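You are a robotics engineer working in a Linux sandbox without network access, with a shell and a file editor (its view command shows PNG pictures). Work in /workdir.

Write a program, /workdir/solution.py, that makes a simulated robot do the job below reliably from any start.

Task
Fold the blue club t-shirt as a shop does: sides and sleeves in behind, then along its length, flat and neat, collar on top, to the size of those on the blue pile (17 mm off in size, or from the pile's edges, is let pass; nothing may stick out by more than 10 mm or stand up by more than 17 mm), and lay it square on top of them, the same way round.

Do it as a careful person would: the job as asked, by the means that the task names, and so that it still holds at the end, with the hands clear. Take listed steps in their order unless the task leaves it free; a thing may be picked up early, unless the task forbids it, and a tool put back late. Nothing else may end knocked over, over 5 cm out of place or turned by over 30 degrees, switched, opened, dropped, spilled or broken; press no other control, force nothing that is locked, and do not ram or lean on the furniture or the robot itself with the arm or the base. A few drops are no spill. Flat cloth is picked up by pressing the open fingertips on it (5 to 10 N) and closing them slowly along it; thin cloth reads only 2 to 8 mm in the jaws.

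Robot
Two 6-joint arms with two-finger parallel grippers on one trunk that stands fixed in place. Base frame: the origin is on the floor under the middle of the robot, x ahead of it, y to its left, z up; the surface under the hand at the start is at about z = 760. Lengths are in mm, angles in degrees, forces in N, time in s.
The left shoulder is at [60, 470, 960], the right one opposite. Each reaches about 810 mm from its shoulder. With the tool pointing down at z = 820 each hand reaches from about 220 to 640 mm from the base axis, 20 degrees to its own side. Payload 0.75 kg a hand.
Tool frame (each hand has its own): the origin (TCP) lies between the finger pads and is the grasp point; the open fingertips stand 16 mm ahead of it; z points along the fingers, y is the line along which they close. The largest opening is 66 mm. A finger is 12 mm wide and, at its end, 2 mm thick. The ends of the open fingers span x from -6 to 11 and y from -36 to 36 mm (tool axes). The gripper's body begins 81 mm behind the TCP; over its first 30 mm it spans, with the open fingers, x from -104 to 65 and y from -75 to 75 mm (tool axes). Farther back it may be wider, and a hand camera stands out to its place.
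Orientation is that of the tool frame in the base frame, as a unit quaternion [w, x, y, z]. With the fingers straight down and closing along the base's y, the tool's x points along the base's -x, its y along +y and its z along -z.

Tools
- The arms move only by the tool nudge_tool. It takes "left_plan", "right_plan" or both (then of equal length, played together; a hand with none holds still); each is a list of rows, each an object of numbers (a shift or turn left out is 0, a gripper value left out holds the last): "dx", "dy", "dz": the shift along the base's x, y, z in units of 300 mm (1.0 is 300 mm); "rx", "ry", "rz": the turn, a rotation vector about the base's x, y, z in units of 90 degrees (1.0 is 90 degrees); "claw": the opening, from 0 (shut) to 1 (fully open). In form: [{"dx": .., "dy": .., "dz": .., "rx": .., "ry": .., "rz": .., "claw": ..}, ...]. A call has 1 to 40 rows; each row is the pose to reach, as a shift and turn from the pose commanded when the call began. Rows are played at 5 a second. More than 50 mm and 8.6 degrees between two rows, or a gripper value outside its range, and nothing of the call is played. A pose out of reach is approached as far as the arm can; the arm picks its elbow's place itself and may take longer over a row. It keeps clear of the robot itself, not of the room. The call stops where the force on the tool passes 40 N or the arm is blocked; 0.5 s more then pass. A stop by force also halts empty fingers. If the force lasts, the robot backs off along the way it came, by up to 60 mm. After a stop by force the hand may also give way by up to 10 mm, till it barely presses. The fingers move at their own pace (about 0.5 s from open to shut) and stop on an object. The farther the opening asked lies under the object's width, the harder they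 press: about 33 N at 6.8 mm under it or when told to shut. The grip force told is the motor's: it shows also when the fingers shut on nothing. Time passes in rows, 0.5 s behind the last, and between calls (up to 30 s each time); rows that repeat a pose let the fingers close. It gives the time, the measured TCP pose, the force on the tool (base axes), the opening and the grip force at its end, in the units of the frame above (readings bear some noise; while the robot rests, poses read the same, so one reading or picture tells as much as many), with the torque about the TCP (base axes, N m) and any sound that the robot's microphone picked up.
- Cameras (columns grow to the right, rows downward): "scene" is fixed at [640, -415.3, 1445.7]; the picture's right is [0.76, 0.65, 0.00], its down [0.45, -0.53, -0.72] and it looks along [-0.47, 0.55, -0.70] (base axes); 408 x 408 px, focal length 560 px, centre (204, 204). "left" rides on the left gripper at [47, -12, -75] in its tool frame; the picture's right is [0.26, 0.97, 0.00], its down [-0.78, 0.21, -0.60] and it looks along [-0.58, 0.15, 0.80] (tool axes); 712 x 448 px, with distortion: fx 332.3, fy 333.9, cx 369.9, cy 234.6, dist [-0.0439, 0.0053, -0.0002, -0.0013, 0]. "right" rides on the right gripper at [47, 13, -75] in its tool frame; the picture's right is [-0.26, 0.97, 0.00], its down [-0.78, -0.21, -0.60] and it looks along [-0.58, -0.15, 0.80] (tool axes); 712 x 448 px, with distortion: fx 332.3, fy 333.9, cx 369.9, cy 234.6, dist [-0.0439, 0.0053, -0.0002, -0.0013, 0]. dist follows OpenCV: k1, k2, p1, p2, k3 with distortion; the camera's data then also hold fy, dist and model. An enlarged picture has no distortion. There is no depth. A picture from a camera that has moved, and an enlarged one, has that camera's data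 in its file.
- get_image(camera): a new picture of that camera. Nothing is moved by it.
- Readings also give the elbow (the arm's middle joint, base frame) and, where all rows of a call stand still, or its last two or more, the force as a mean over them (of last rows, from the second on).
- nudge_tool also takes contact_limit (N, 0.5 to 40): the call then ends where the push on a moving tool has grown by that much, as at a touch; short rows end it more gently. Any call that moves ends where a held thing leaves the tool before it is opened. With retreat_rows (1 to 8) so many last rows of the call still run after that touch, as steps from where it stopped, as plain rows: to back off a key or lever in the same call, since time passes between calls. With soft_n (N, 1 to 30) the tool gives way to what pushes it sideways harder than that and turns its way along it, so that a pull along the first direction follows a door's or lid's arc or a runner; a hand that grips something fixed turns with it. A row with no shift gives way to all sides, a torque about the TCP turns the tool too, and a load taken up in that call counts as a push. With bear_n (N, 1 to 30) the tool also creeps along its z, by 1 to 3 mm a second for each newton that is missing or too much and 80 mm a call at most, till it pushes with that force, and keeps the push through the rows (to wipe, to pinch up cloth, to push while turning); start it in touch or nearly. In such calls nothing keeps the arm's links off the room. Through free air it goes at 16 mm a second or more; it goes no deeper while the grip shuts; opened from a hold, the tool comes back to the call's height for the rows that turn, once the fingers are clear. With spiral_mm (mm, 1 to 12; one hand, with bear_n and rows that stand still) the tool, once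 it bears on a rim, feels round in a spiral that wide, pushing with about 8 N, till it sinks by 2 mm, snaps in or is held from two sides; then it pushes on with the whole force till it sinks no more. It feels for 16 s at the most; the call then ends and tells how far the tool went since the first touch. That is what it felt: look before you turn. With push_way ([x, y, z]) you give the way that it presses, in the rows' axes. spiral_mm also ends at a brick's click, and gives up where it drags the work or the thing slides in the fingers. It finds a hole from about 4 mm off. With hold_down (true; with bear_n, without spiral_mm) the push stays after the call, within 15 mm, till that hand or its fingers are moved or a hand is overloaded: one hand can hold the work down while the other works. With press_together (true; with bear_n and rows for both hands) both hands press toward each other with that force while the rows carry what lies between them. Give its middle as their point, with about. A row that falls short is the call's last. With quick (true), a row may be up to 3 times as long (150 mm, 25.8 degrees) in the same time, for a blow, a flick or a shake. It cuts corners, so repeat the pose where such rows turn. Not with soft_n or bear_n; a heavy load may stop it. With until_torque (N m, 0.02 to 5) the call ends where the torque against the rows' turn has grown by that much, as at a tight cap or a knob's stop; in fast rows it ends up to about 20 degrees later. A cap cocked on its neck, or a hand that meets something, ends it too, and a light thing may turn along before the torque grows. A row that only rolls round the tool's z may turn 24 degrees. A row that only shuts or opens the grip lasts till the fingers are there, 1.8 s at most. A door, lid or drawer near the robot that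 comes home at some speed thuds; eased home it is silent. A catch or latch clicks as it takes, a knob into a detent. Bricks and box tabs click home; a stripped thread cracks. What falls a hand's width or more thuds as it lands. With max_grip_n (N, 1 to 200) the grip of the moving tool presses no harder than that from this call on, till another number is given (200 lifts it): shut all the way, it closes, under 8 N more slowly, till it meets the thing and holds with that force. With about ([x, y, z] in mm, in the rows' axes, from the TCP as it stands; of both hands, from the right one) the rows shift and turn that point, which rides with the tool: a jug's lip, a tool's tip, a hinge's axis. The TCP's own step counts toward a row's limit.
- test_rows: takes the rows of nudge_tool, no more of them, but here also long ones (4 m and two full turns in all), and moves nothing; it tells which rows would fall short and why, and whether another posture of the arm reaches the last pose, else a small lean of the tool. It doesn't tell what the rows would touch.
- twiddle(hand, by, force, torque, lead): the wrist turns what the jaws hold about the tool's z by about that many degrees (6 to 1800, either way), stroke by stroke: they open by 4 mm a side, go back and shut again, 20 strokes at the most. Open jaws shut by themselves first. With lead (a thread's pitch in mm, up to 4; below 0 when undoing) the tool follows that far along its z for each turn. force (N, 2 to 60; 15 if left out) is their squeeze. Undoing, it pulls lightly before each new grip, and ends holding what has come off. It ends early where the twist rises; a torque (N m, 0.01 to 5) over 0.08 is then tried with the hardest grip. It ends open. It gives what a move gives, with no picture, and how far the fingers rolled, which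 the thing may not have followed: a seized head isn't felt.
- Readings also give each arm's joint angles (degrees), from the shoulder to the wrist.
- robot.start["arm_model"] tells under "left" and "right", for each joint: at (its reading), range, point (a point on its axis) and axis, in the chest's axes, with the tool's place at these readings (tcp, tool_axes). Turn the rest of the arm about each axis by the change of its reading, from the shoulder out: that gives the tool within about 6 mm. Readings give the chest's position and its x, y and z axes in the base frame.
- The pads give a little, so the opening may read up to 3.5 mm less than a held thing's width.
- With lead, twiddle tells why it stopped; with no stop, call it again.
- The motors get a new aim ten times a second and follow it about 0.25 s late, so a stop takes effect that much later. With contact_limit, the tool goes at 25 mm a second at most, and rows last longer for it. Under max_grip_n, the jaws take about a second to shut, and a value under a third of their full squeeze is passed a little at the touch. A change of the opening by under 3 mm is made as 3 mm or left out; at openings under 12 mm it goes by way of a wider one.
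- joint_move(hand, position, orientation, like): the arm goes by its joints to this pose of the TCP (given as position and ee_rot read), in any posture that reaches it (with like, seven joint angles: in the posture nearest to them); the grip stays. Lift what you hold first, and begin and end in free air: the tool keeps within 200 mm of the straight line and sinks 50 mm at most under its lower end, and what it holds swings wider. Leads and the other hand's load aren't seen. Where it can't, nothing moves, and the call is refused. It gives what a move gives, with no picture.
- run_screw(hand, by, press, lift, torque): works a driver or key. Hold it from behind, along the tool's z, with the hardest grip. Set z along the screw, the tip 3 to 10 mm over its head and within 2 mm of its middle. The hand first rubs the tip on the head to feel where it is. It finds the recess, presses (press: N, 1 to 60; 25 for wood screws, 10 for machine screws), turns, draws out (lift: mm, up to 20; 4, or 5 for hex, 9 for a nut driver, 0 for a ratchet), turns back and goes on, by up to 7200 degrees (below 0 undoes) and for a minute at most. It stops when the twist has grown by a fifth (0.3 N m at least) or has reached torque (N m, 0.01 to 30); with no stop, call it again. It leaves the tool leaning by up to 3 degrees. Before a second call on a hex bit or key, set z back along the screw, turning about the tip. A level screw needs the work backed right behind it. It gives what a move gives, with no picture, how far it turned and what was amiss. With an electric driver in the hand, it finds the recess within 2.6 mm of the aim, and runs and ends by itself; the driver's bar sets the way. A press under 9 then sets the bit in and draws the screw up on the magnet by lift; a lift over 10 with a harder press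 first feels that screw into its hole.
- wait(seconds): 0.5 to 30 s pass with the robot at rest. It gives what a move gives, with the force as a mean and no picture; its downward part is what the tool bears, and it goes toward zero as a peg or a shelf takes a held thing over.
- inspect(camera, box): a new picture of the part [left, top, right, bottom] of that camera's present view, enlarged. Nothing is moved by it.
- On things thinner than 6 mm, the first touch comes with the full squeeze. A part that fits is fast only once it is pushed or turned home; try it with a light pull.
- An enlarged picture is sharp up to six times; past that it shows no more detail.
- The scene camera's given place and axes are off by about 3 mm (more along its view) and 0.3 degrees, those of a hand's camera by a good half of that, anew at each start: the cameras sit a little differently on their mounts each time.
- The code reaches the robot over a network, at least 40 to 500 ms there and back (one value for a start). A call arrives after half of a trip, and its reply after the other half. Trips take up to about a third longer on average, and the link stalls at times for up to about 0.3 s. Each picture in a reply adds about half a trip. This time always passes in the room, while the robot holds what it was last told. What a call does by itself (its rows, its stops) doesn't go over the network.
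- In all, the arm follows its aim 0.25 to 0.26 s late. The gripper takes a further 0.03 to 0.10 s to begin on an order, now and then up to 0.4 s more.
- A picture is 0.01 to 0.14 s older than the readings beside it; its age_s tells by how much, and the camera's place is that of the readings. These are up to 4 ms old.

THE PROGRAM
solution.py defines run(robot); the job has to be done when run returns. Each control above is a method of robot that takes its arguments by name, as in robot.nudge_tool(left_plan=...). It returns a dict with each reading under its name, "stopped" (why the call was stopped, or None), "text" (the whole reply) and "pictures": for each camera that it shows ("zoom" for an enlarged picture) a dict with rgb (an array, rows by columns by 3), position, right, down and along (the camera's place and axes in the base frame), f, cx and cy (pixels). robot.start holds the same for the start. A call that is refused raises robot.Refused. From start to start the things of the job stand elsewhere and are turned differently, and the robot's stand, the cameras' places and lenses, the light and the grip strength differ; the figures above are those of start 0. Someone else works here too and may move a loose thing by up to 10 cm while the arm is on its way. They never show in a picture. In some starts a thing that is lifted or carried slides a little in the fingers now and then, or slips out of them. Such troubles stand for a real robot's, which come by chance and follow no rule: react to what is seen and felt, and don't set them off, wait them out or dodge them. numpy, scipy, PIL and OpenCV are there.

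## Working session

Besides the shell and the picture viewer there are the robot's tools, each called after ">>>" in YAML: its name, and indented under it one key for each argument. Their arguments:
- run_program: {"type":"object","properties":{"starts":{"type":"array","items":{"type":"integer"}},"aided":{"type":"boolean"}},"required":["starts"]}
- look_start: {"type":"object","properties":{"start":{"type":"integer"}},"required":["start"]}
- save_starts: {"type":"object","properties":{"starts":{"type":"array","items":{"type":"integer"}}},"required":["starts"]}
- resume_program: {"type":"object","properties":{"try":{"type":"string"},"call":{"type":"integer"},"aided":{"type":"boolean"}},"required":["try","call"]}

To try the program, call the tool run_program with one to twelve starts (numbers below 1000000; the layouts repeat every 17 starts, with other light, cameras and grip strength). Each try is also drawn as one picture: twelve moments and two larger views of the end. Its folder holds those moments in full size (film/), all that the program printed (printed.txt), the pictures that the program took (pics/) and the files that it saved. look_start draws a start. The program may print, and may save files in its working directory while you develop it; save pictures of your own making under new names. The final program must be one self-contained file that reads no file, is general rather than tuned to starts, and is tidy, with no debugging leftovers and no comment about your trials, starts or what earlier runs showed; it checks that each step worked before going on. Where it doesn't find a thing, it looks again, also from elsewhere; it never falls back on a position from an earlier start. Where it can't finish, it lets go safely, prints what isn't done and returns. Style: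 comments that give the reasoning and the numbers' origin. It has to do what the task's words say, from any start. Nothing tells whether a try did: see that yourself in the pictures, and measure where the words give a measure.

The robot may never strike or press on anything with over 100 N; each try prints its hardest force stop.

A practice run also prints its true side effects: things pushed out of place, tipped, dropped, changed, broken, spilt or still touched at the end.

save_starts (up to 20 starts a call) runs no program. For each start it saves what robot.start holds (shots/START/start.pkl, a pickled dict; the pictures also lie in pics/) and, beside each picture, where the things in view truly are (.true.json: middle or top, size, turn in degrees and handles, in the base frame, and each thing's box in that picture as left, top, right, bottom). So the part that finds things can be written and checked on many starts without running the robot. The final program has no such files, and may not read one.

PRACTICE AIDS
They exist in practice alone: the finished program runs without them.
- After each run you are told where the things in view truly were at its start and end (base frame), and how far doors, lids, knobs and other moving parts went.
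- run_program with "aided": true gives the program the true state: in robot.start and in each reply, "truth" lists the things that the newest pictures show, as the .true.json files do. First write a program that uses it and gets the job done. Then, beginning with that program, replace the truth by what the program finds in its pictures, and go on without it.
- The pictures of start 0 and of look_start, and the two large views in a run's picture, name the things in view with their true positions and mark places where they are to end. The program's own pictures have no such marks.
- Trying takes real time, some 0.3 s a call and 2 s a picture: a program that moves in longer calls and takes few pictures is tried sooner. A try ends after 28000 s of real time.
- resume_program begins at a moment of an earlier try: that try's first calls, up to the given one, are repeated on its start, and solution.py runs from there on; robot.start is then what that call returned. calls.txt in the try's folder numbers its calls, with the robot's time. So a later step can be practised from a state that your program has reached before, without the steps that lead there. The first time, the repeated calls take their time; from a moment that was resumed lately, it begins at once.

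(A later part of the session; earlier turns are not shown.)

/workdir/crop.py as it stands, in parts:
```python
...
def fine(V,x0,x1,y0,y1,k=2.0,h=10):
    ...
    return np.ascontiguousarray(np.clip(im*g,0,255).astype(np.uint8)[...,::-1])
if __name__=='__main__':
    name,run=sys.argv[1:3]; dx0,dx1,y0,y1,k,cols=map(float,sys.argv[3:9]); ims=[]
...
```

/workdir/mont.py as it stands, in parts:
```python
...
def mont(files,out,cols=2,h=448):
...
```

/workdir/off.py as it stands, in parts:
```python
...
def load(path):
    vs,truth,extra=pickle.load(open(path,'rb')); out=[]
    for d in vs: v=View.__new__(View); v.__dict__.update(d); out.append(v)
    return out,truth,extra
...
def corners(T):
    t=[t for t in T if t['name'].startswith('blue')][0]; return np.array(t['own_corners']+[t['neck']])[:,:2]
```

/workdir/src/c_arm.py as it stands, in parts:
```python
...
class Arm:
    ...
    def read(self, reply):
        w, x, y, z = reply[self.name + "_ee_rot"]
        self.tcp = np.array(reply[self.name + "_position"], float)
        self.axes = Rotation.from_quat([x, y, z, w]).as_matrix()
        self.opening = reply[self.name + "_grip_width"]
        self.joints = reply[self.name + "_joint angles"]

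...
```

```bash
cd /workdir && sed -n 1,400p runs/050_start46/log.txt | sed -E 's/ F=\[[^]]*\]//g; s/ \| .*//' | cut -c1-170 | head -150
```

```text
   #1 t=2.5 real=2 n=9  l:[294.2, 399.3, 1202.2] w=65.9 r:[381.7, -299.7, 1176.9] w=65.9 
   #4 t=6.5 real=2 n=13  l:[327.0, 191.3, 1193.1] w=65.9 r:[345.6, -438.0, 1212.6] w=65.9 
DBG pile score 0.77
   #7 t=20.9 real=8 n=2  l:[373.4, 199.9, 1195.4] w=65.9 r:[393.8, -439.2, 1210.2] w=65.9 
DBG side 8.9 1 False 183
   #10 t=28.1 real=4 n=11  l:[288.2, 404.3, 1200.9] w=65.9 r:[454.8, -167.3, 847.7] w=65.9 
   #12 t=30.2 real=4 n=2  r:[459.9, -161.7, 802.3] w=42.2 
   #13 t=31.4 real=11 n=2  r:[461.8, -159.9, 794.6] w=42.2 
   #14 t=32.5 real=11 n=2  r:[463.8, -158.0, 780.3] w=42.2 
   #15 t=34.0 real=23 n=1  r:[462.2, -155.7, 780.3] w=3.0 
DBG pinch {'right': (array([-1.1,  3.1,  4.3]), 3.0, 64, 0)}
   #16 t=38.4 real=52 n=18  r:[441.5, 6.4, 1298.1] w=2.9 
   #17 t=43.0 real=69 n=19  r:[460.6, -502.9, 795.6] w=2.7 
   #18 t=44.0 real=15 n=1  r:[461.3, -503.3, 795.4] w=29.6 
   #19 t=45.3 real=12 n=3  r:[457.5, -499.3, 883.8] w=29.6 
   #20 t=49.0 real=4 n=14  l:[373.5, 197.5, 1192.7] w=65.9 r:[397.5, -436.8, 1214.2] w=63.6 
0049_line truth [[506.0, -353.0, 762.0], [502.0, -271.0, 761.0], [448.0, -173.0, 767.0], [467.0, -374.0, 761.0], [438.0, -280.0, 762.0]] top 814.0 open 0.3
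   #23 t=54.5 real=3 n=11  l:[288.8, 406.4, 1200.1] w=65.9 r:[451.9, -182.9, 851.8] w=63.6 
   #25 t=56.8 real=1 n=2  r:[452.8, -182.1, 802.2] w=42.2 
   #26 t=57.8 real=4 n=2  r:[453.2, -181.8, 793.3] w=42.2 
   #27 t=58.9 real=7 n=2  r:[456.3, -179.3, 778.5] w=41.8 
   #28 t=64.6 real=60 n=1  r:[459.0, -179.7, 778.4] w=3.6 
DBG pinch {'right': (array([ 1.5, -0.2,  2.3]), 3.6, 75, 0)}
   #29 t=69.1 real=51 n=19  r:[442.3, 8.7, 1299.9] w=3.6 
   #30 t=73.7 real=54 n=19  r:[462.0, -503.1, 794.4] w=3.6 
   #31 t=74.8 real=12 n=1  r:[463.7, -503.2, 794.2] w=29.6 
   #32 t=76.2 real=12 n=3  r:[461.8, -500.3, 885.0] w=29.6 
   #33 t=79.9 real=3 n=14  l:[373.9, 197.9, 1192.7] w=65.9 r:[399.4, -435.6, 1210.8] w=63.6 
0079_line truth [[518.0, -15.0, 762.0], [542.0, -182.0, 773.0], [465.0, -517.0, 769.0], [390.0, -56.0, 767.0], [499.0, -280.0, 780.0]] top 799.0 open 0.41
   #36 t=88.3 real=5 n=25  l:[513.1, -14.5, 835.4] w=65.9 r:[455.5, -512.5, 852.6] w=63.6 
   #39 t=91.4 real=1 n=2  l:[510.7, -15.4, 785.8] w=36.5 r:[459.9, -512.6, 807.0] w=35.9 
   #40 t=92.4 real=5 n=2  l:[514.4, -20.1, 784.2] w=36.5 r:[456.2, -513.1, 796.2] w=35.9 
   #41 t=93.6 real=9 n=2  l:[516.2, -21.1, 770.9] w=36.3 r:[457.6, -514.2, 776.8] w=35.9 
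   #42 t=94.7 real=11 n=1  l:[517.9, -20.7, 770.8] w=2.9 r:[458.6, -514.9, 776.7] w=2.9 
DBG pinch {'left': (array([ 2.7, -0.1,  3.6]), 2.9, -89, 40), 'right': (array([-0.9, -1.9,  0.2]), 2.9, -75, 0)}
   #43 t=99.0 real=50 n=17  l:[667.8, 64.6, 1120.5] w=2.5 r:[671.7, -424.8, 1133.8] w=2.9 
   #44 t=103.7 real=50 n=19  l:[313.1, 66.9, 794.9] w=2.5 r:[312.8, -425.6, 801.5] w=2.9 
   #45 t=105.2 real=17 n=1  l:[313.1, 67.1, 795.2] w=30.6 r:[311.4, -425.7, 801.1] w=29.8 
   #46 t=106.5 real=11 n=3  l:[312.8, 67.6, 884.3] w=30.6 r:[312.6, -428.5, 895.4] w=29.8 
   #47 t=112.5 real=6 n=24  l:[376.9, 195.4, 1198.8] w=64.4 r:[400.8, -437.9, 1211.1] w=65.7 
0112_open truth [[299.0, 76.0, 763.0], [308.0, -96.0, 762.0], [252.0, -403.0, 743.0], [604.0, -91.0, 771.0], [487.0, -326.0, 762.0]] top 793.0 open 0.64
state 0112_open after call 49
DBG side 1.6 1 True 313
DBG side 1.6 1 True 313
   #50 t=123.4 real=6 n=18  l:[306.4, 62.6, 850.9] w=64.4 r:[571.9, -147.8, 842.0] w=65.7 
   #53 t=126.3 real=1 n=2  l:[303.5, 66.1, 803.1] w=33.8 r:[577.0, -151.8, 798.4] w=59.9 
   #54 t=127.4 real=1 n=2  l:[305.7, 64.7, 792.8] w=33.8 r:[579.9, -145.9, 798.4] w=59.9 
   #55 t=128.4 real=6 n=2  l:[308.5, 61.0, 777.0] w=33.8 r:[578.3, -146.7, 780.2] w=59.9 
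   #56 t=134.1 real=56 n=1  l:[309.0, 60.4, 776.5] w=3.2 r:[579.6, -144.9, 779.9] w=4.0 
DBG pinch {'left': (array([1. , 0.4, 1.3]), 3.2, -47, 0), 'right': (array([1. , 2.3, 3.5]), 4.0, -13, 16)}
DBG side hold [  8.7 343. ] [119.3 185. ] [ 12. 364.]
   #57 t=139.4 real=52 n=22  l:[610.5, -32.8, 1150.3] w=2.9 r:[669.6, -381.5, 1198.9] w=3.8 
   #58 t=145.4 real=62 n=25  l:[292.1, -33.5, 807.8] w=2.9 r:[275.6, -393.4, 841.5] w=3.8 
   #59 t=148.6 real=39 n=12  l:[375.1, -31.2, 777.1] w=2.9 r:[409.3, -383.9, 793.3] w=3.6 
   #60 t=149.7 real=15 n=2  l:[382.4, -36.1, 786.6] w=2.9 r:[408.0, -385.8, 786.7] w=3.6 
DBG lowered {'left': (array([ 3. , -2.2,  2.8]), 2.9, -90, 8), 'right': (array([-5.7, -1.8, -2.9]), 3.6, -55, 0)}
0149_over own [[379, -25, 773], [544, -26, 773], [651, -328, 761], [415, -377, 763], [421, -445, 762]] top 798.0 w [2.9, 3.6]
   #62 t=151.2 real=18 n=1  l:[385.5, -36.9, 787.3] w=33.8 r:[407.7, -386.4, 786.8] w=60.0 
   #63 t=152.5 real=14 n=3  l:[384.4, -36.1, 868.5] w=33.8 r:[407.9, -387.5, 880.7] w=60.0 
   #64 t=157.8 real=4 n=22  l:[378.2, 193.3, 1200.5] w=64.8 r:[399.5, -436.7, 1214.0] w=65.9 
0157_turn truth [[392.0, -32.0, 770.0], [544.0, -26.0, 773.0], [651.0, -328.0, 761.0], [421.0, -378.0, 765.0], [421.0, -445.0, 762.0]] top 797.0 open 0.7
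state 0157_turn after call 66
DBG half 2.7 False [397.6 -34.3] 273 [79.3 83.6] 6
DBG half 2.7 False [397.6 -34.3] 273 [79.3 83.6] 6
   #67 t=165.6 real=4 n=12  l:[529.9, -23.9, 835.3] w=64.8 r:[645.7, -325.5, 843.2] w=65.9 
   #70 t=168.6 real=2 n=2  l:[531.2, -25.9, 795.7] w=31.7 r:[645.2, -323.3, 799.0] w=31.9 
   #71 t=169.9 real=9 n=2  l:[528.7, -24.5, 782.7] w=31.7 r:[646.3, -322.8, 787.0] w=31.9 
   #72 t=171.0 real=9 n=2  l:[530.7, -26.8, 772.6] w=31.9 r:[648.0, -321.7, 779.3] w=32.7 
   #73 t=172.1 real=8 n=1  l:[529.9, -29.0, 772.6] w=2.3 r:[648.4, -319.7, 779.6] w=4.0 
DBG pinch {'left': (array([-1.3, -2.6,  5.6]), 2.3, -82, 40), 'right': (array([-0.8,  3.9,  3.4]), 4.0, 83, 24)}
DBG far hold [ 13.8 295.2] [137.3 235.4] fold [100.7 112.4]
   #74 t=177.0 real=44 n=20  l:[459.1, -29.8, 777.5] w=2.3 r:[402.0, -330.7, 802.0] w=3.8 
   #75 t=178.0 real=15 n=2  l:[459.2, -29.9, 777.0] w=2.3 r:[406.4, -329.0, 802.0] w=3.8 
DBG lowered {'left': (array([-0.3,  4.5, -3.8]), 2.3, -82, 24), 'right': (array([1.5, 1.6, 6.4]), 3.8, 83, 0)}
   #76 t=183.7 real=45 n=1  l:[457.4, -32.1, 777.2] w=20.3 r:[408.3, -327.7, 802.0] w=19.8 
   #77 t=186.8 real=18 n=11  l:[412.9, -37.2, 866.7] w=20.3 r:[366.3, -329.5, 893.1] w=19.8 
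   #78 t=189.7 real=2 n=10  l:[376.5, 196.4, 1200.1] w=65.9 r:[400.4, -436.8, 1216.5] w=65.7 
0189_strip truth [[400.0, -33.0, 769.0], [439.0, -35.0, 773.0], [383.0, -338.0, 795.0], [436.0, -378.0, 765.0], [438.0, -445.0, 762.0]] top 799.0 open 0.48
state 0189_strip after call 80
DBG strip [408.  -32.8] 274 widths [163.5 172.  172.5 171.  169.  169.5 161.5] hem [ 3.5  3.5  4.  -1.5 -8. ] collar [385.5 395.  400.5 409.5 410.  411.  412.  413.5 420.
   #81 t=197.4 real=5 n=16  l:[335.1, -42.0, 848.3] w=65.9 r:[472.1, -33.2, 848.6] w=65.7 
   #84 t=200.4 real=2 n=2  l:[331.7, -42.2, 805.6] w=33.8 r:[478.2, -34.5, 806.2] w=33.6 
   #85 t=201.5 real=4 n=2  l:[333.4, -45.2, 791.0] w=33.8 r:[475.1, -32.5, 795.0] w=33.6 
   #86 t=202.8 real=11 n=2  l:[335.6, -47.9, 779.0] w=33.4 r:[477.2, -30.5, 781.2] w=33.6 
   #87 t=203.9 real=10 n=1  l:[336.0, -49.0, 778.2] w=2.3 r:[480.7, -33.4, 781.2] w=2.5 
DBG pinch {'left': (array([ 1.5, -1.8,  1.2]), 2.3, -176, 20), 'right': (array([ 3.4, -1.5,  4.4]), 2.5, 14, 8)}
DBG hem hold [13.9  5.7] [-66.8  72.2] laid [393.  204.7] 273.6222154072368 top 408.7258064516129
   #88 t=207.6 real=33 n=14  l:[318.8, 106.1, 965.0] w=2.1 r:[470.3, 111.4, 957.3] w=2.5 
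   #89 t=210.9 real=26 n=11  l:[338.3, -71.0, 879.0] w=2.1 r:[484.3, -73.0, 883.3] w=2.5 
   #92 t=215.6 real=32 n=8  l:[347.2, -170.7, 783.9] w=2.1 r:[494.3, -182.8, 795.7] w=2.5 
   #93 t=216.7 real=11 n=2  l:[347.4, -180.6, 794.9] w=2.1 r:[494.3, -182.5, 794.9] w=2.5 
DBG lowered {'left': (array([ 2.1, -5.3,  4.1]), 2.1, -177, 0), 'right': (array([-3.7, -1.7, -3.6]), 2.5, 13, 0)}
   #94 t=218.6 real=19 n=1  l:[348.1, -181.0, 795.7] w=34.0 r:[495.8, -183.5, 795.0] w=34.4 
   #95 t=219.9 real=13 n=3  l:[349.0, -181.3, 872.0] w=34.0 r:[495.5, -184.5, 880.7] w=34.4 
   #96 t=224.0 real=7 n=16  l:[376.6, 194.6, 1204.4] w=65.9 r:[397.8, -436.0, 1218.4] w=65.5 
0224_packet truth [[418.0, -194.0, 769.0], [463.0, -205.0, 785.0], [361.0, -117.0, 778.0], [422.0, -141.0, 765.0], [424.0, -211.0, 762.0]] top 806.0 open 0.25
state 0224_packet after call 98
DBG packet [ 412.6 -111.3] -86 width [183.  183.  178.5 172.5 171.  171.5] fold [-101.  -103.5 -104.5 -105.5 -105. ] collar [ 94.5 107.5 105.5 103.5 102.  100.5 101.  101
   #99 t=230.1 real=3 n=11  l:[420.7, 224.9, 1098.6] w=65.9 
   #101 t=234.0 real=2 n=11  l:[439.0, 314.5, 1100.7] w=65.9 
DBG pile score 0.81
DBG pile [486.2 256.1  18.9] [(array([488., 257.]), 18.0, 0, 791.0), (array([497., 267.]), 16.0, 0, 770.0)]
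   #103 t=241.1 real=5 n=14  l:[626.4, 311.0, 829.4] w=65.9 
DBG low True [625.  308.8 812.3] 3.0 -0.6
   #105 t=243.1 real=1 n=3  l:[627.6, 309.1, 798.7] w=65.9 
DBG low True [626.5 307.1 781.6] 3.0 -0.6
   #107 t=245.1 real=1 n=2  l:[626.8, 307.1, 782.0] w=65.9 
   #108 t=249.1 real=6 n=16  l:[544.1, 253.7, 780.0] w=65.9 
DBG low False [538.2 249.2 765.6] 3.0 0.1
DBG pushed 180.0 70.0 -16.8 [417.3 243.3   2.1] done 1.0
   #110 t=251.1 real=2 n=4  l:[574.1, 256.1, 898.3] w=65.9 
   #111 t=253.4 real=2 n=8  l:[347.9, 212.6, 1130.8] w=65.9 
   #113 t=257.3 real=3 n=11  l:[376.2, 314.5, 1131.2] w=65.9 
DBG pile score 0.77
DBG pile [409.  236.7   5.5] [(array([410., 237.]), 5.0, 0, 791.0), (array([421., 245.]), 3.0, 0, 770.0)]
   #115 t=263.1 real=4 n=8  l:[387.6, 374.6, 834.3] w=65.9 
DBG low True [392.7 368.4 819.9] 7.5 -0.8
   #117 t=265.9 real=2 n=4  l:[385.8, 373.5, 801.4] w=65.9 
DBG low True [391.  367.8 786.6] 7.5 -0.7
   #119 t=267.6 real=1 n=2  l:[393.6, 370.0, 784.7] w=65.9 
   #120 t=270.3 real=3 n=10  l:[401.1, 309.8, 781.6] w=65.9 
DBG low False [406.3 305.4 767.3] 7.5 -0.1
   #122 t=273.2 real=5 n=9  l:[408.3, 260.0, 780.4] w=65.9 
DBG low False [413.  255.1 766.4] 7.5 -0.1
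DBG pushed 270.0 80.0 -4.8 [413.3 156.8   0.7] done 1.0
   #124 t=275.2 real=3 n=4  l:[408.3, 297.2, 901.2] w=65.9 
   #125 t=278.6 real=2 n=13  l:[349.3, 144.7, 1092.8] w=65.9 
   #127 t=282.4 real=3 n=11  l:[384.0, 231.8, 1125.6] w=65.9 
DBG pile score 0.74
DBG pile [414.4 155.7   1.1] [(array([415., 157.]), 0.0, 0, 791.0), (array([424., 158.]), -3.0, 0, 770.0)]
   #129 t=286.1 real=3 n=5  l:[378.1, 197.0, 1195.9] w=65.9 r:[397.9, -435.1, 1215.9] w=65.5 
0286_ready truth [[418.0, -194.0, 769.0], [463.0, -205.0, 785.0], [361.0, -117.0, 778.0], [422.0, -141.0, 765.0], [424.0, -211.0, 762.0]] top 806.0 open 0.25
state 0286_ready after call 131
DBG packet [ 412.8 -111.4] -86 width [183.  183.  178.5 172.  171.  171. ] fold [-101.5 -104.  -104.5 -105.5 -105. ] collar [ 95.  108.  104.5 101.5 101.5 100.  101.  101
DBG spots [-73.7  74.3] [19.5 14.5]
   #132 t=293.5 real=4 n=16  l:[324.2, -27.2, 851.6] w=65.9 r:[473.3, -19.0, 847.1] w=65.5 
   #135 t=296.3 real=4 n=2  l:[325.7, -28.6, 802.0] w=46.4 r:[478.6, -20.6, 799.2] w=45.6 
   #136 t=297.4 real=8 n=2  l:[326.1, -34.2, 799.3] w=46.4 r:[478.7, -14.1, 799.7] w=45.6 
   #137 t=298.5 real=9 n=2  l:[325.6, -36.3, 786.3] w=46.0 r:[479.5, -14.4, 785.4] w=45.8 
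   #138 t=300.3 real=20 n=1  l:[324.1, -38.7, 785.7] w=7.2 r:[482.9, -13.8, 785.1] w=7.8 
DBG pinch {'left': (array([-0.8, -4.4,  7.2]), 7.2, 4, 44), 'right': (array([4. , 2.5, 8.4]), 7.8, 4, 16)}
DBG flip hold [23.9 12.3] [-74.8  78.5] length 216.26923076923077
   #139 t=308.6 real=68 n=35  l:[523.4, 232.4, 1020.9] w=6.7 r:[528.2, 80.3, 1031.6] w=7.0 
0308_hang own [[515, 169, 848], [545, 91, 858], [533, 195, 923], [535, 149, 881], [535, 143, 833]] top 1051.0 w [6.7, 7.0]
   #141 t=313.8 real=42 n=20  l:[324.9, 232.6, 835.6] w=6.8 r:[327.8, 70.4, 832.3] w=7.2 
   #142 t=314.9 real=13 n=2  l:[327.8, 233.0, 829.2] w=6.7 r:[321.5, 73.9, 828.1] w=7.6 
DBG landed {'left': (array([-75. ,  73.2]), np.float64(14.660861661685999), array([ 0.1, -0.7, -0.7]), -93), 'right': (array([-89.7, -76.9]), np.float64(10.37211399729187
0314_landed own [[469, 169, 806], [465, 75, 812], [423, 198, 816], [463, 151, 819], [506, 145, 803]] top 848.0 w [6.7, 7.6]
   #144 t=316.4 real=15 n=1  l:[326.8, 233.6, 828.6] w=15.8 r:[318.5, 74.4, 825.3] w=15.6 
   #145 t=319.0 real=19 n=9  l:[295.3, 238.3, 916.0] w=29.6 r:[277.2, 79.0, 905.5] w=29.6 
```

```bash
cd /workdir && python3 crop.py '*_strip' 048 0 280 -470 50 1.0 3 17 19 21 22 23 26 29 30 32 && cp v/m.png v/a.png; grep -h "DBG strip" runs/048_*/log.txt | cut -c1-90;  python3 crop.py '*_turn' 050 0 420 -480 60 0.85 4 34 36 37 39 41 44 46 47 48@0361 48 49 50@0161 && cp v/m.png v/b.png; diff old/048/f_fold.py src/f_fold.py | grep -A12 -B3 "fold + flap" | head -40
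```

```text
DBG strip [396.1  -0.8] 273 widths [159.  165.  169.  174.  182.5 178.  179.5] hem [-11.5 
DBG strip [381.7  -8.1] 273 widths [156.  165.  172.  173.5 172.  175.5 167.5] hem [-13.5 
DBG strip [385.2   3. ] 270 widths [153.  172.  179.5 181.  178.  180.  180. ] hem [-10.  
DBG strip [363.4  -9.3] 274 widths [124.5 132.  139.5 151.5 158.5 167.  167.5] hem [  4.  
DBG strip [362.5  -9.1] 274 widths [126.  132.  139.5 151.5 159.5 166.5 165.5] hem [ -5.  
DBG strip [362.9  -8.7] 274 widths [127.5 133.  140.5 152.5 160.5 166.5 165. ] hem [  3.  
DBG strip [367.9   4.4] 275 widths [168.  173.  173.  174.  166.5 168.  172.5] hem [ 1.5 -
DBG strip [401.7  11. ] 270 widths [158.5 166.5 176.5 173.5 170.5 170.5 172. ] hem [-0.5 -
DBG strip [383.4   7. ] 274 widths [148.5 160.5 174.  172.5 171.  169.5 165. ] hem [-2.5  
DBG strip [383.8   8.4] 274 widths [151.5 163.  174.5 173.5 175.5 170.5 165. ] hem [-1.   
DBG strip [384.2  11.2] 274 widths [156.  165.  176.5 174.  172.5 171.  166.5] hem [ 0.5  
DBG strip [384.3  13.6] 274 widths [163.5 168.  178.5 175.5 174.  171.  165.5] hem [ 1.5  
DBG strip [385.6  13.4] 274 widths [164.5 169.5 178.5 177.  174.  172.  165. ] hem [ 0.   
DBG strip [386.6  13.9] 274 widths [166.5 171.  180.  176.5 174.  172.5 166.5] hem [ 2.   
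DBG strip [442.8   0.6] 273 widths [154.5 165.  169.5 170.  166.5 163.5 160.5] hem [ 0.   
DBG strip [431.6   5.4] 274 widths [136.  145.  154.  169.5 177.  182.  176.5] hem [-5.  -
```

View /workdir/v/a.png

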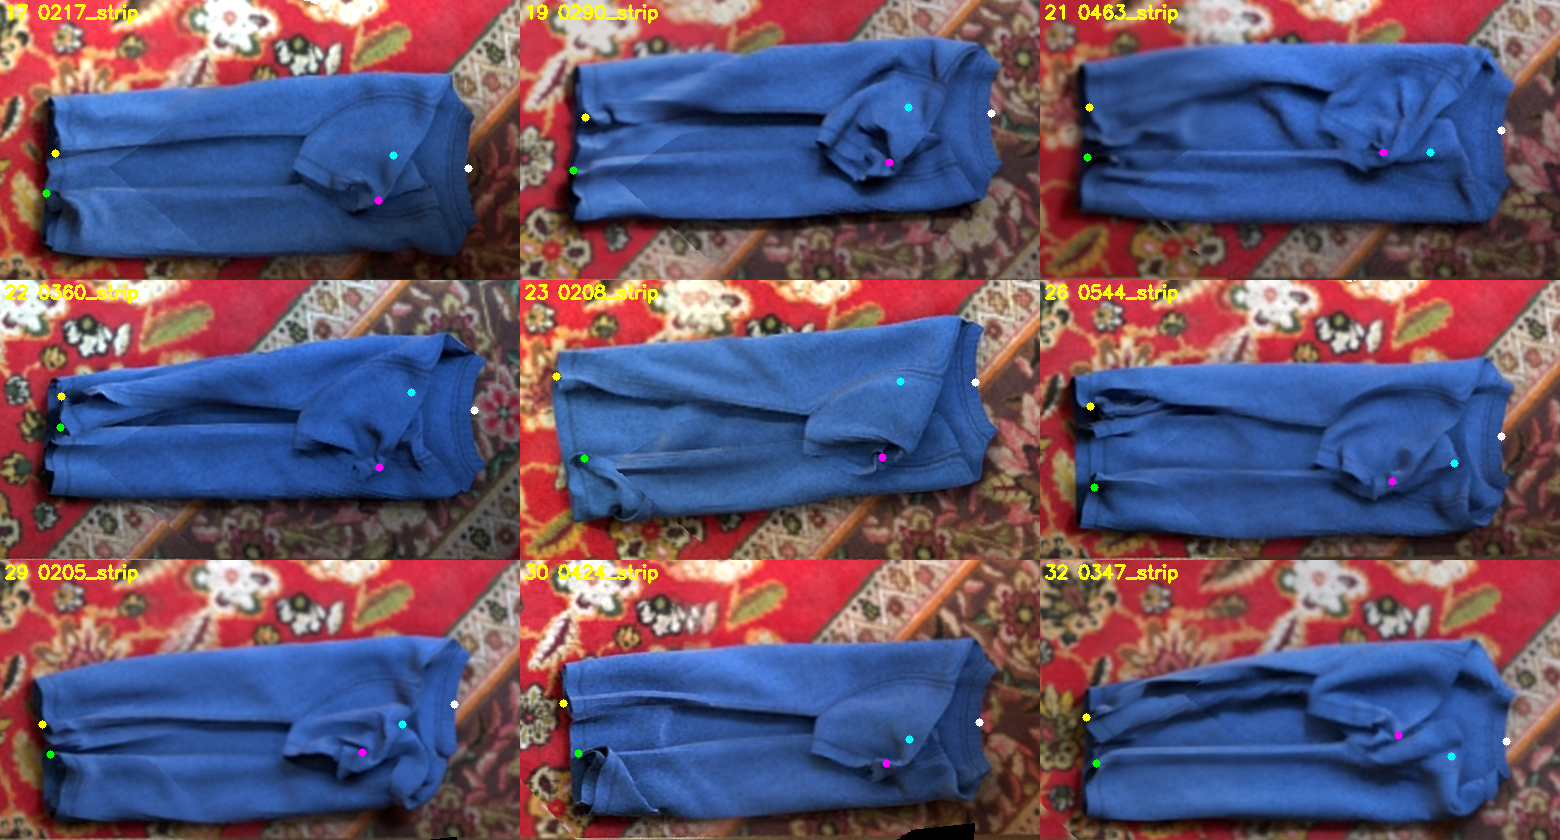

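View /workdir/v/b.png

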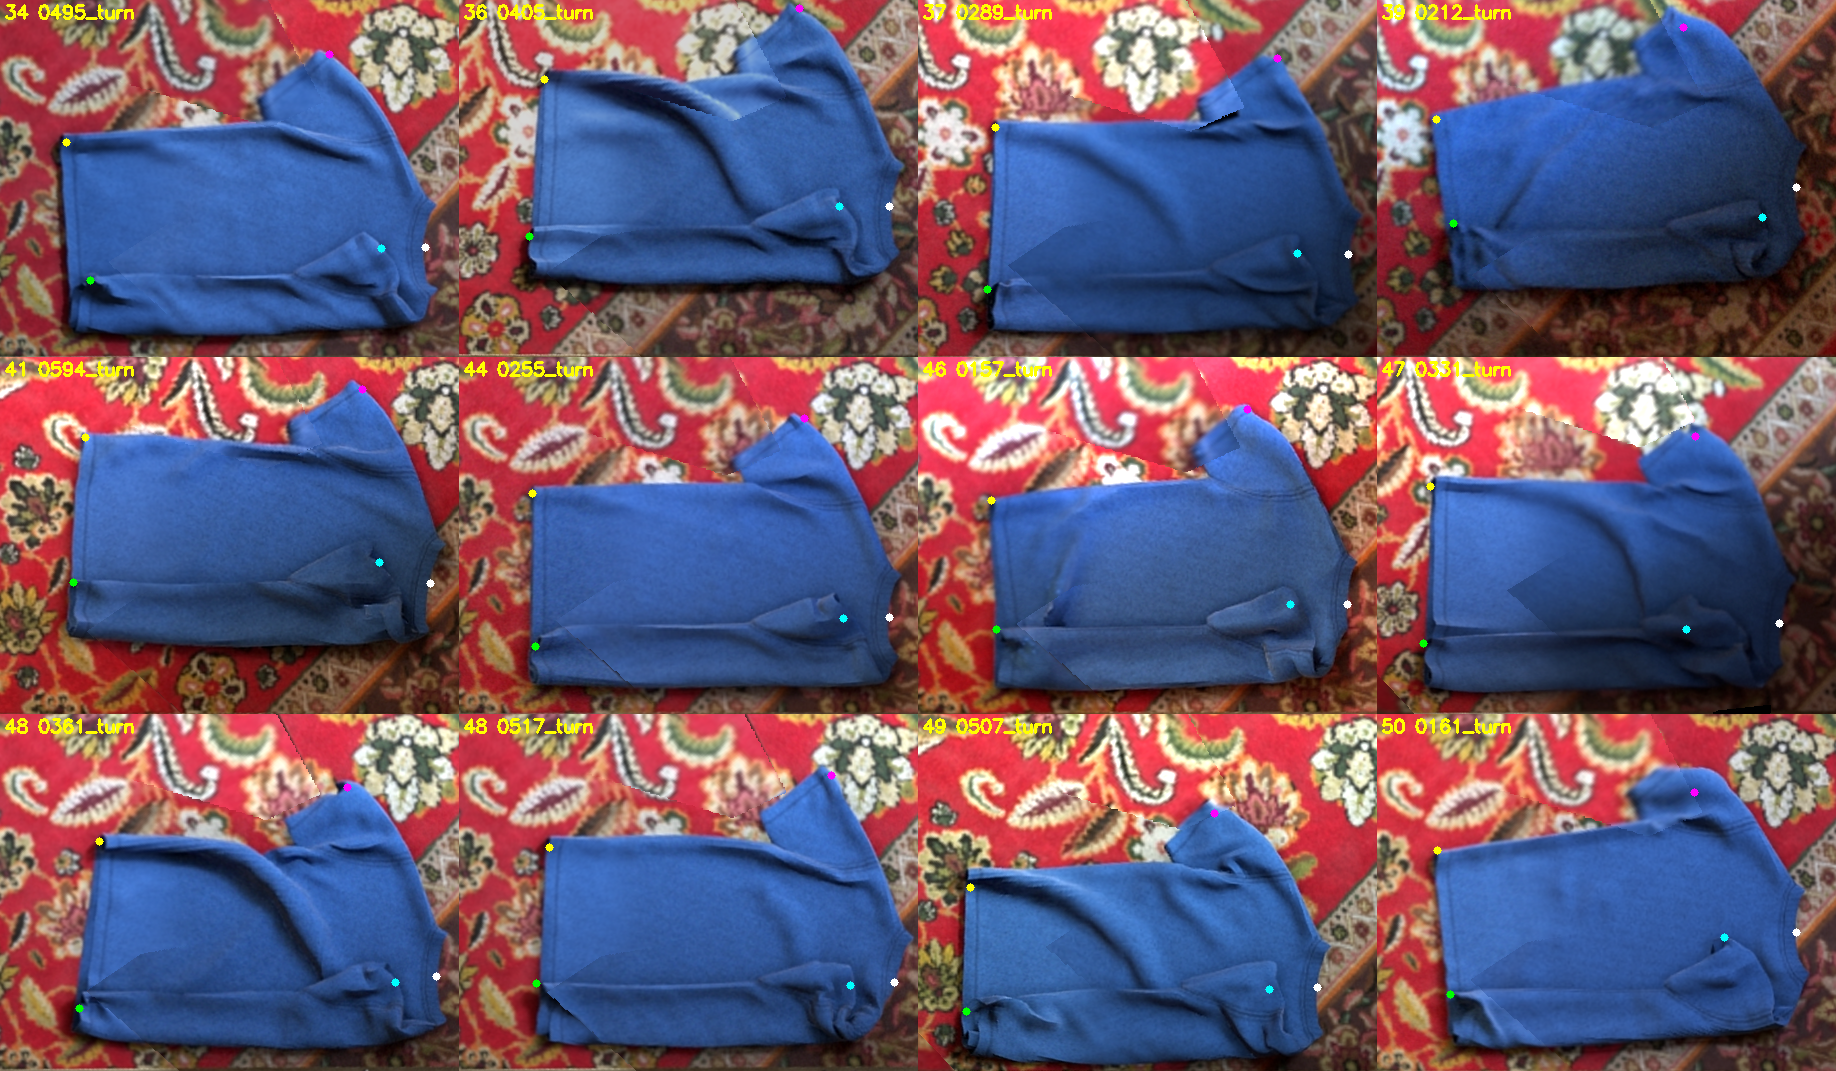

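```bash
cd /workdir && cat > t47.py <<'E'
exec(open('crop.py').read().split("if __name__")[0])
ims=[]
for r,s in [('050',37),('050',44),('050',48),('050',49),('050',50),('048',22),('050',46),('048',17)]:
    for name in ('turn','strip'):
        st=sorted(glob.glob(f'runs/{r}_start{s}/*_strip.views'))[-1]
        f=st if name=='strip' else [x for x in sorted(glob.glob(f'runs/{r}_start{s}/*_turn.views')) if x<st][-1]
        V,T,e=load(f); c=np.array(corners(T))
        if name=='turn': x1=c[1][0]+30; y1=c[1][1]+40
        im=fine(V[:1],x1-290,x1,y1-210,y1,2.2,8)
        for j,p in enumerate(c): cv2.circle(im,(int((y1-p[1])*2.2),int((x1-p[0])*2.2)),4,[(0,255,0),(0,255,255),(255,0,255),(255,255,0),(255,255,255)][j],-1)
        cv2.putText(im,f'{s} {name} z={c[1][2]-760:.0f}',(4,18),0,0.6,(0,255,255),2); ims.append(im)
mont(ims,'v/m.png',6,500)
E
python3 t47.py; for s in 37 44 48 49 50 46 34 36; do grep -B1 -A1 "DBG far" <(grep -v '^   #' runs/050_start$s/log.txt) | cut -c1-150; done
```

```text
DBG pinch {'left': (array([ 1.9, -2.1,  9.2]), 2.9, -71, 52), 'right': (array([1. , 2.2, 3.3]), 2.2, 89, 12)}
DBG far hold [ 10.3 315.2] [150.1 231.1] fold [ 83.6 110.5]
DBG lowered {'left': (array([3.1, 3.8, 2.6]), 2.7, -71, 16), 'right': (array([3.9, 1.2, 4.3]), 2.2, 89, 0)}
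DBG pinch {'left': (array([ 1.4, -3.6,  8.9]), 3.0, -80, 48), 'right': (array([-0.4,  1.7,  2.5]), 2.3, 90, 20)}
DBG far hold [ 13.3 299.3] [145.2 231. ] fold [ 99.1 114.4]
DBG lowered {'left': (array([1.9, 1.9, 1.6]), 3.0, -81, 20), 'right': (array([1.2, 0.8, 4.2]), 2.3, 90, 0)}
DBG pinch {'left': (array([-3.1, -6.5,  7.2]), 3.1, -64, 48), 'right': (array([3.2, 1.7, 4.4]), 2.1, 86, 8)}
DBG far hold [ 14.4 304.4] [134.4 247.8] fold [ 80.4 116.8]
DBG lowered {'left': (array([ 1.3,  3.1, -0.2]), 2.8, -64, 20), 'right': (array([2.3, 1.5, 5.1]), 2.0, 86, 0)}
DBG pinch {'left': (array([ 2.7, -1.3,  6. ]), 4.2, -79, 44), 'right': (array([2. , 4.8, 5.1]), 2.7, 81, 28)}
DBG far hold [ 11.2 282. ] [147.  227.3] fold [106.6 123.6]
DBG lowered {'left': (array([-0.8,  2.2, -2.9]), 4.2, -80, 20), 'right': (array([0.6, 1.3, 4. ]), 2.5, 81, 0)}
DBG pinch {'left': (array([ 0. , -4.2,  8.3]), 3.7, -66, 48), 'right': (array([ 2.2,  0.2, -0.7]), 2.4, 89, 8)}
DBG far hold [ 20.  297.9] [146.3 230.9] fold [ 88.4 109.9]
DBG lowered {'left': (array([ 0.9,  3.2, -0. ]), 4.0, -67, 20), 'right': (array([3.4, 0.1, 4.2]), 2.4, 90, 0)}
DBG pinch {'left': (array([-1.3, -2.6,  5.6]), 2.3, -82, 40), 'right': (array([-0.8,  3.9,  3.4]), 4.0, 83, 24)}
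DBG far hold [ 13.8 295.2] [137.3 235.4] fold [100.7 112.4]
DBG lowered {'left': (array([-0.3,  4.5, -3.8]), 2.3, -82, 24), 'right': (array([1.5, 1.6, 6.4]), 3.8, 83, 0)}
DBG pinch {'left': (array([ 1.2, -2.6,  8. ]), 2.9, -82, 40), 'right': (array([0.1, 0.5, 1.9]), 2.6, 88, 24)}
DBG far hold [ 11.1 302.4] [146.  230.6] fold [ 96.9 103.2]
DBG lowered {'left': (array([ 0.9,  3.5, -0.4]), 2.9, -82, 16), 'right': (array([0.5, 1.8, 4.3]), 2.6, 88, 0)}
DBG pinch {'left': (array([ 2.4, -2.8,  9.1]), 2.7, -67, 52), 'right': (array([ 2. , -2.5, -0.8]), 2.6, 83, 16)}
DBG far hold [ 22.  287.5] [149.1 241.4] fold [ 86.5 110.1]
DBG lowered {'left': (array([0.9, 2.5, 0.4]), 2.7, -67, 20), 'right': (array([4.3, 1.9, 6. ]), 2.6, 83, 0)}Traceback (most recent call last):
  File "/workdir/t47.py", line 11, in <module>
    cv2.putText(im,f'{s} {name} z={c[1][2]-760:.0f}',(4,18),0,0.6,(0,255,255),2); ims.append(im)
                                   ~~~~^^^
IndexError: index 2 is out of bounds for axis 0 with size 2
```

View /workdir/v/m.png

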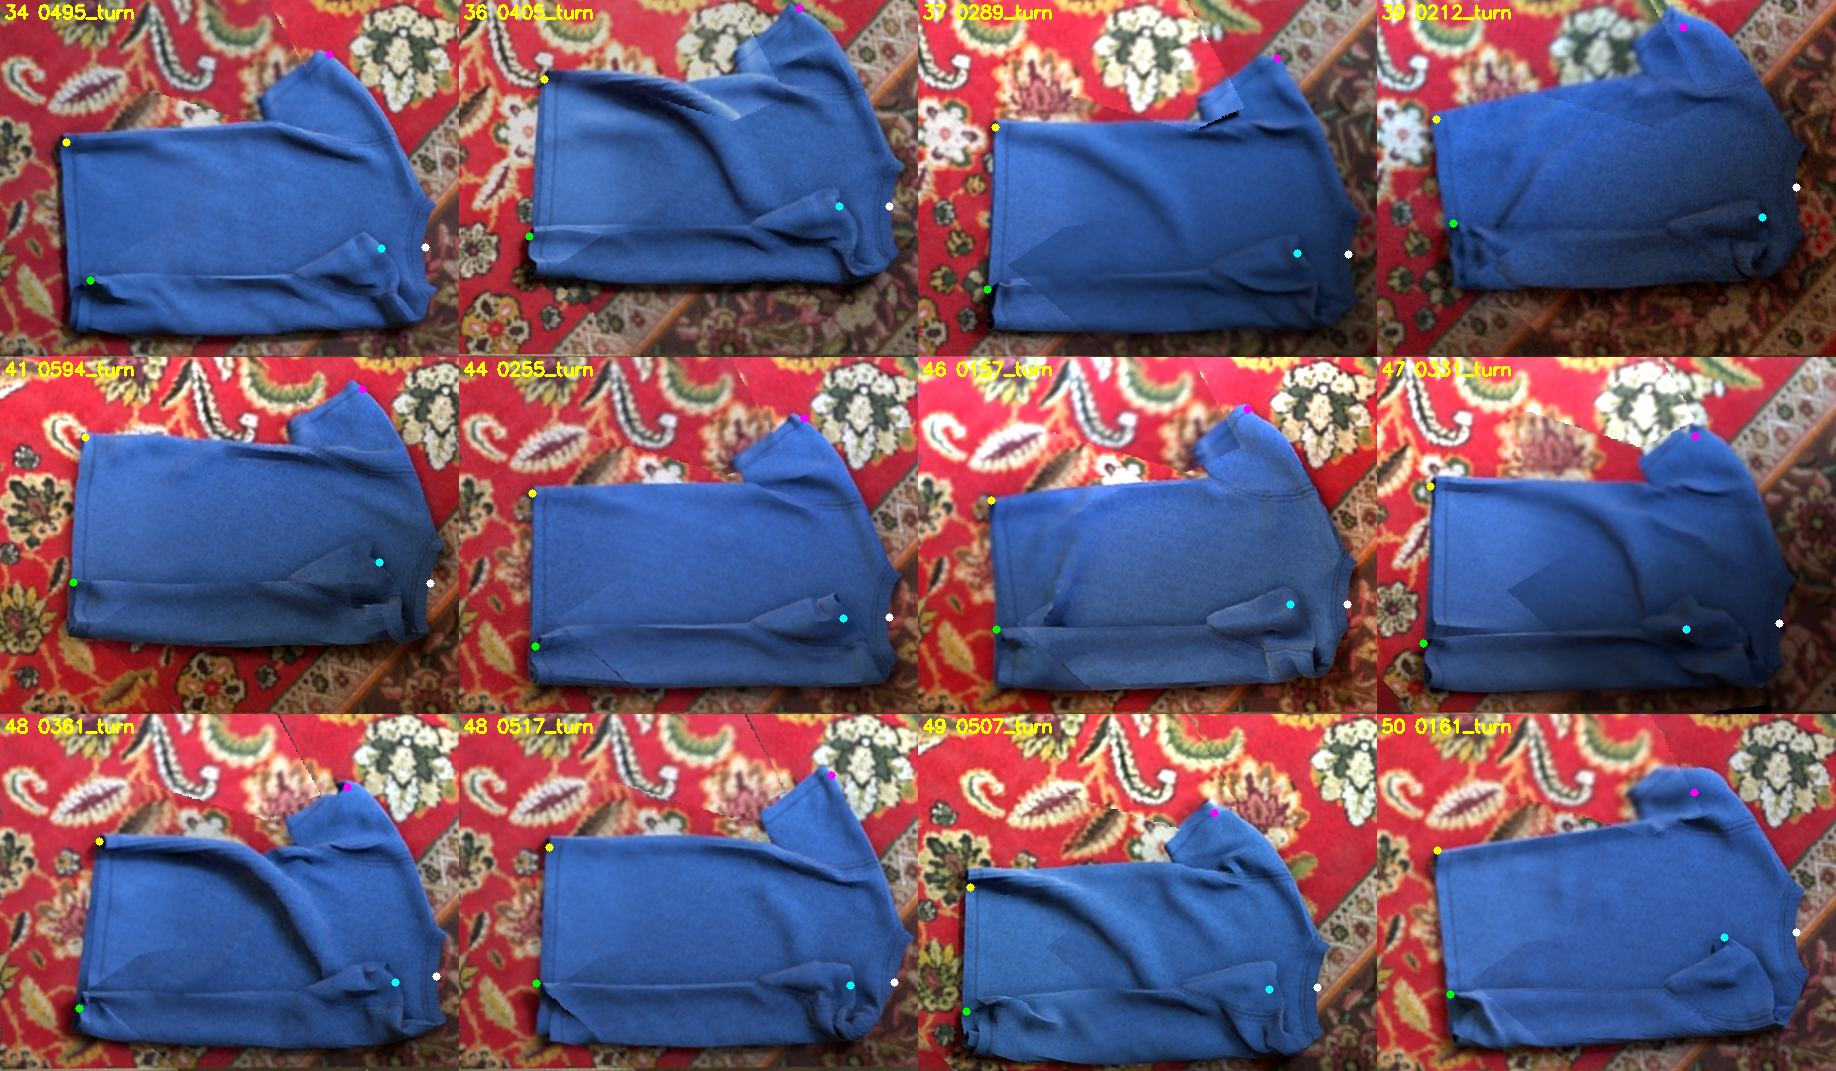

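```bash
cd /workdir && sed -i 's/ z={c\[1\]\[2\]-760:.0f}//' t47.py && python3 t47.py
```

```text
(no output)
```

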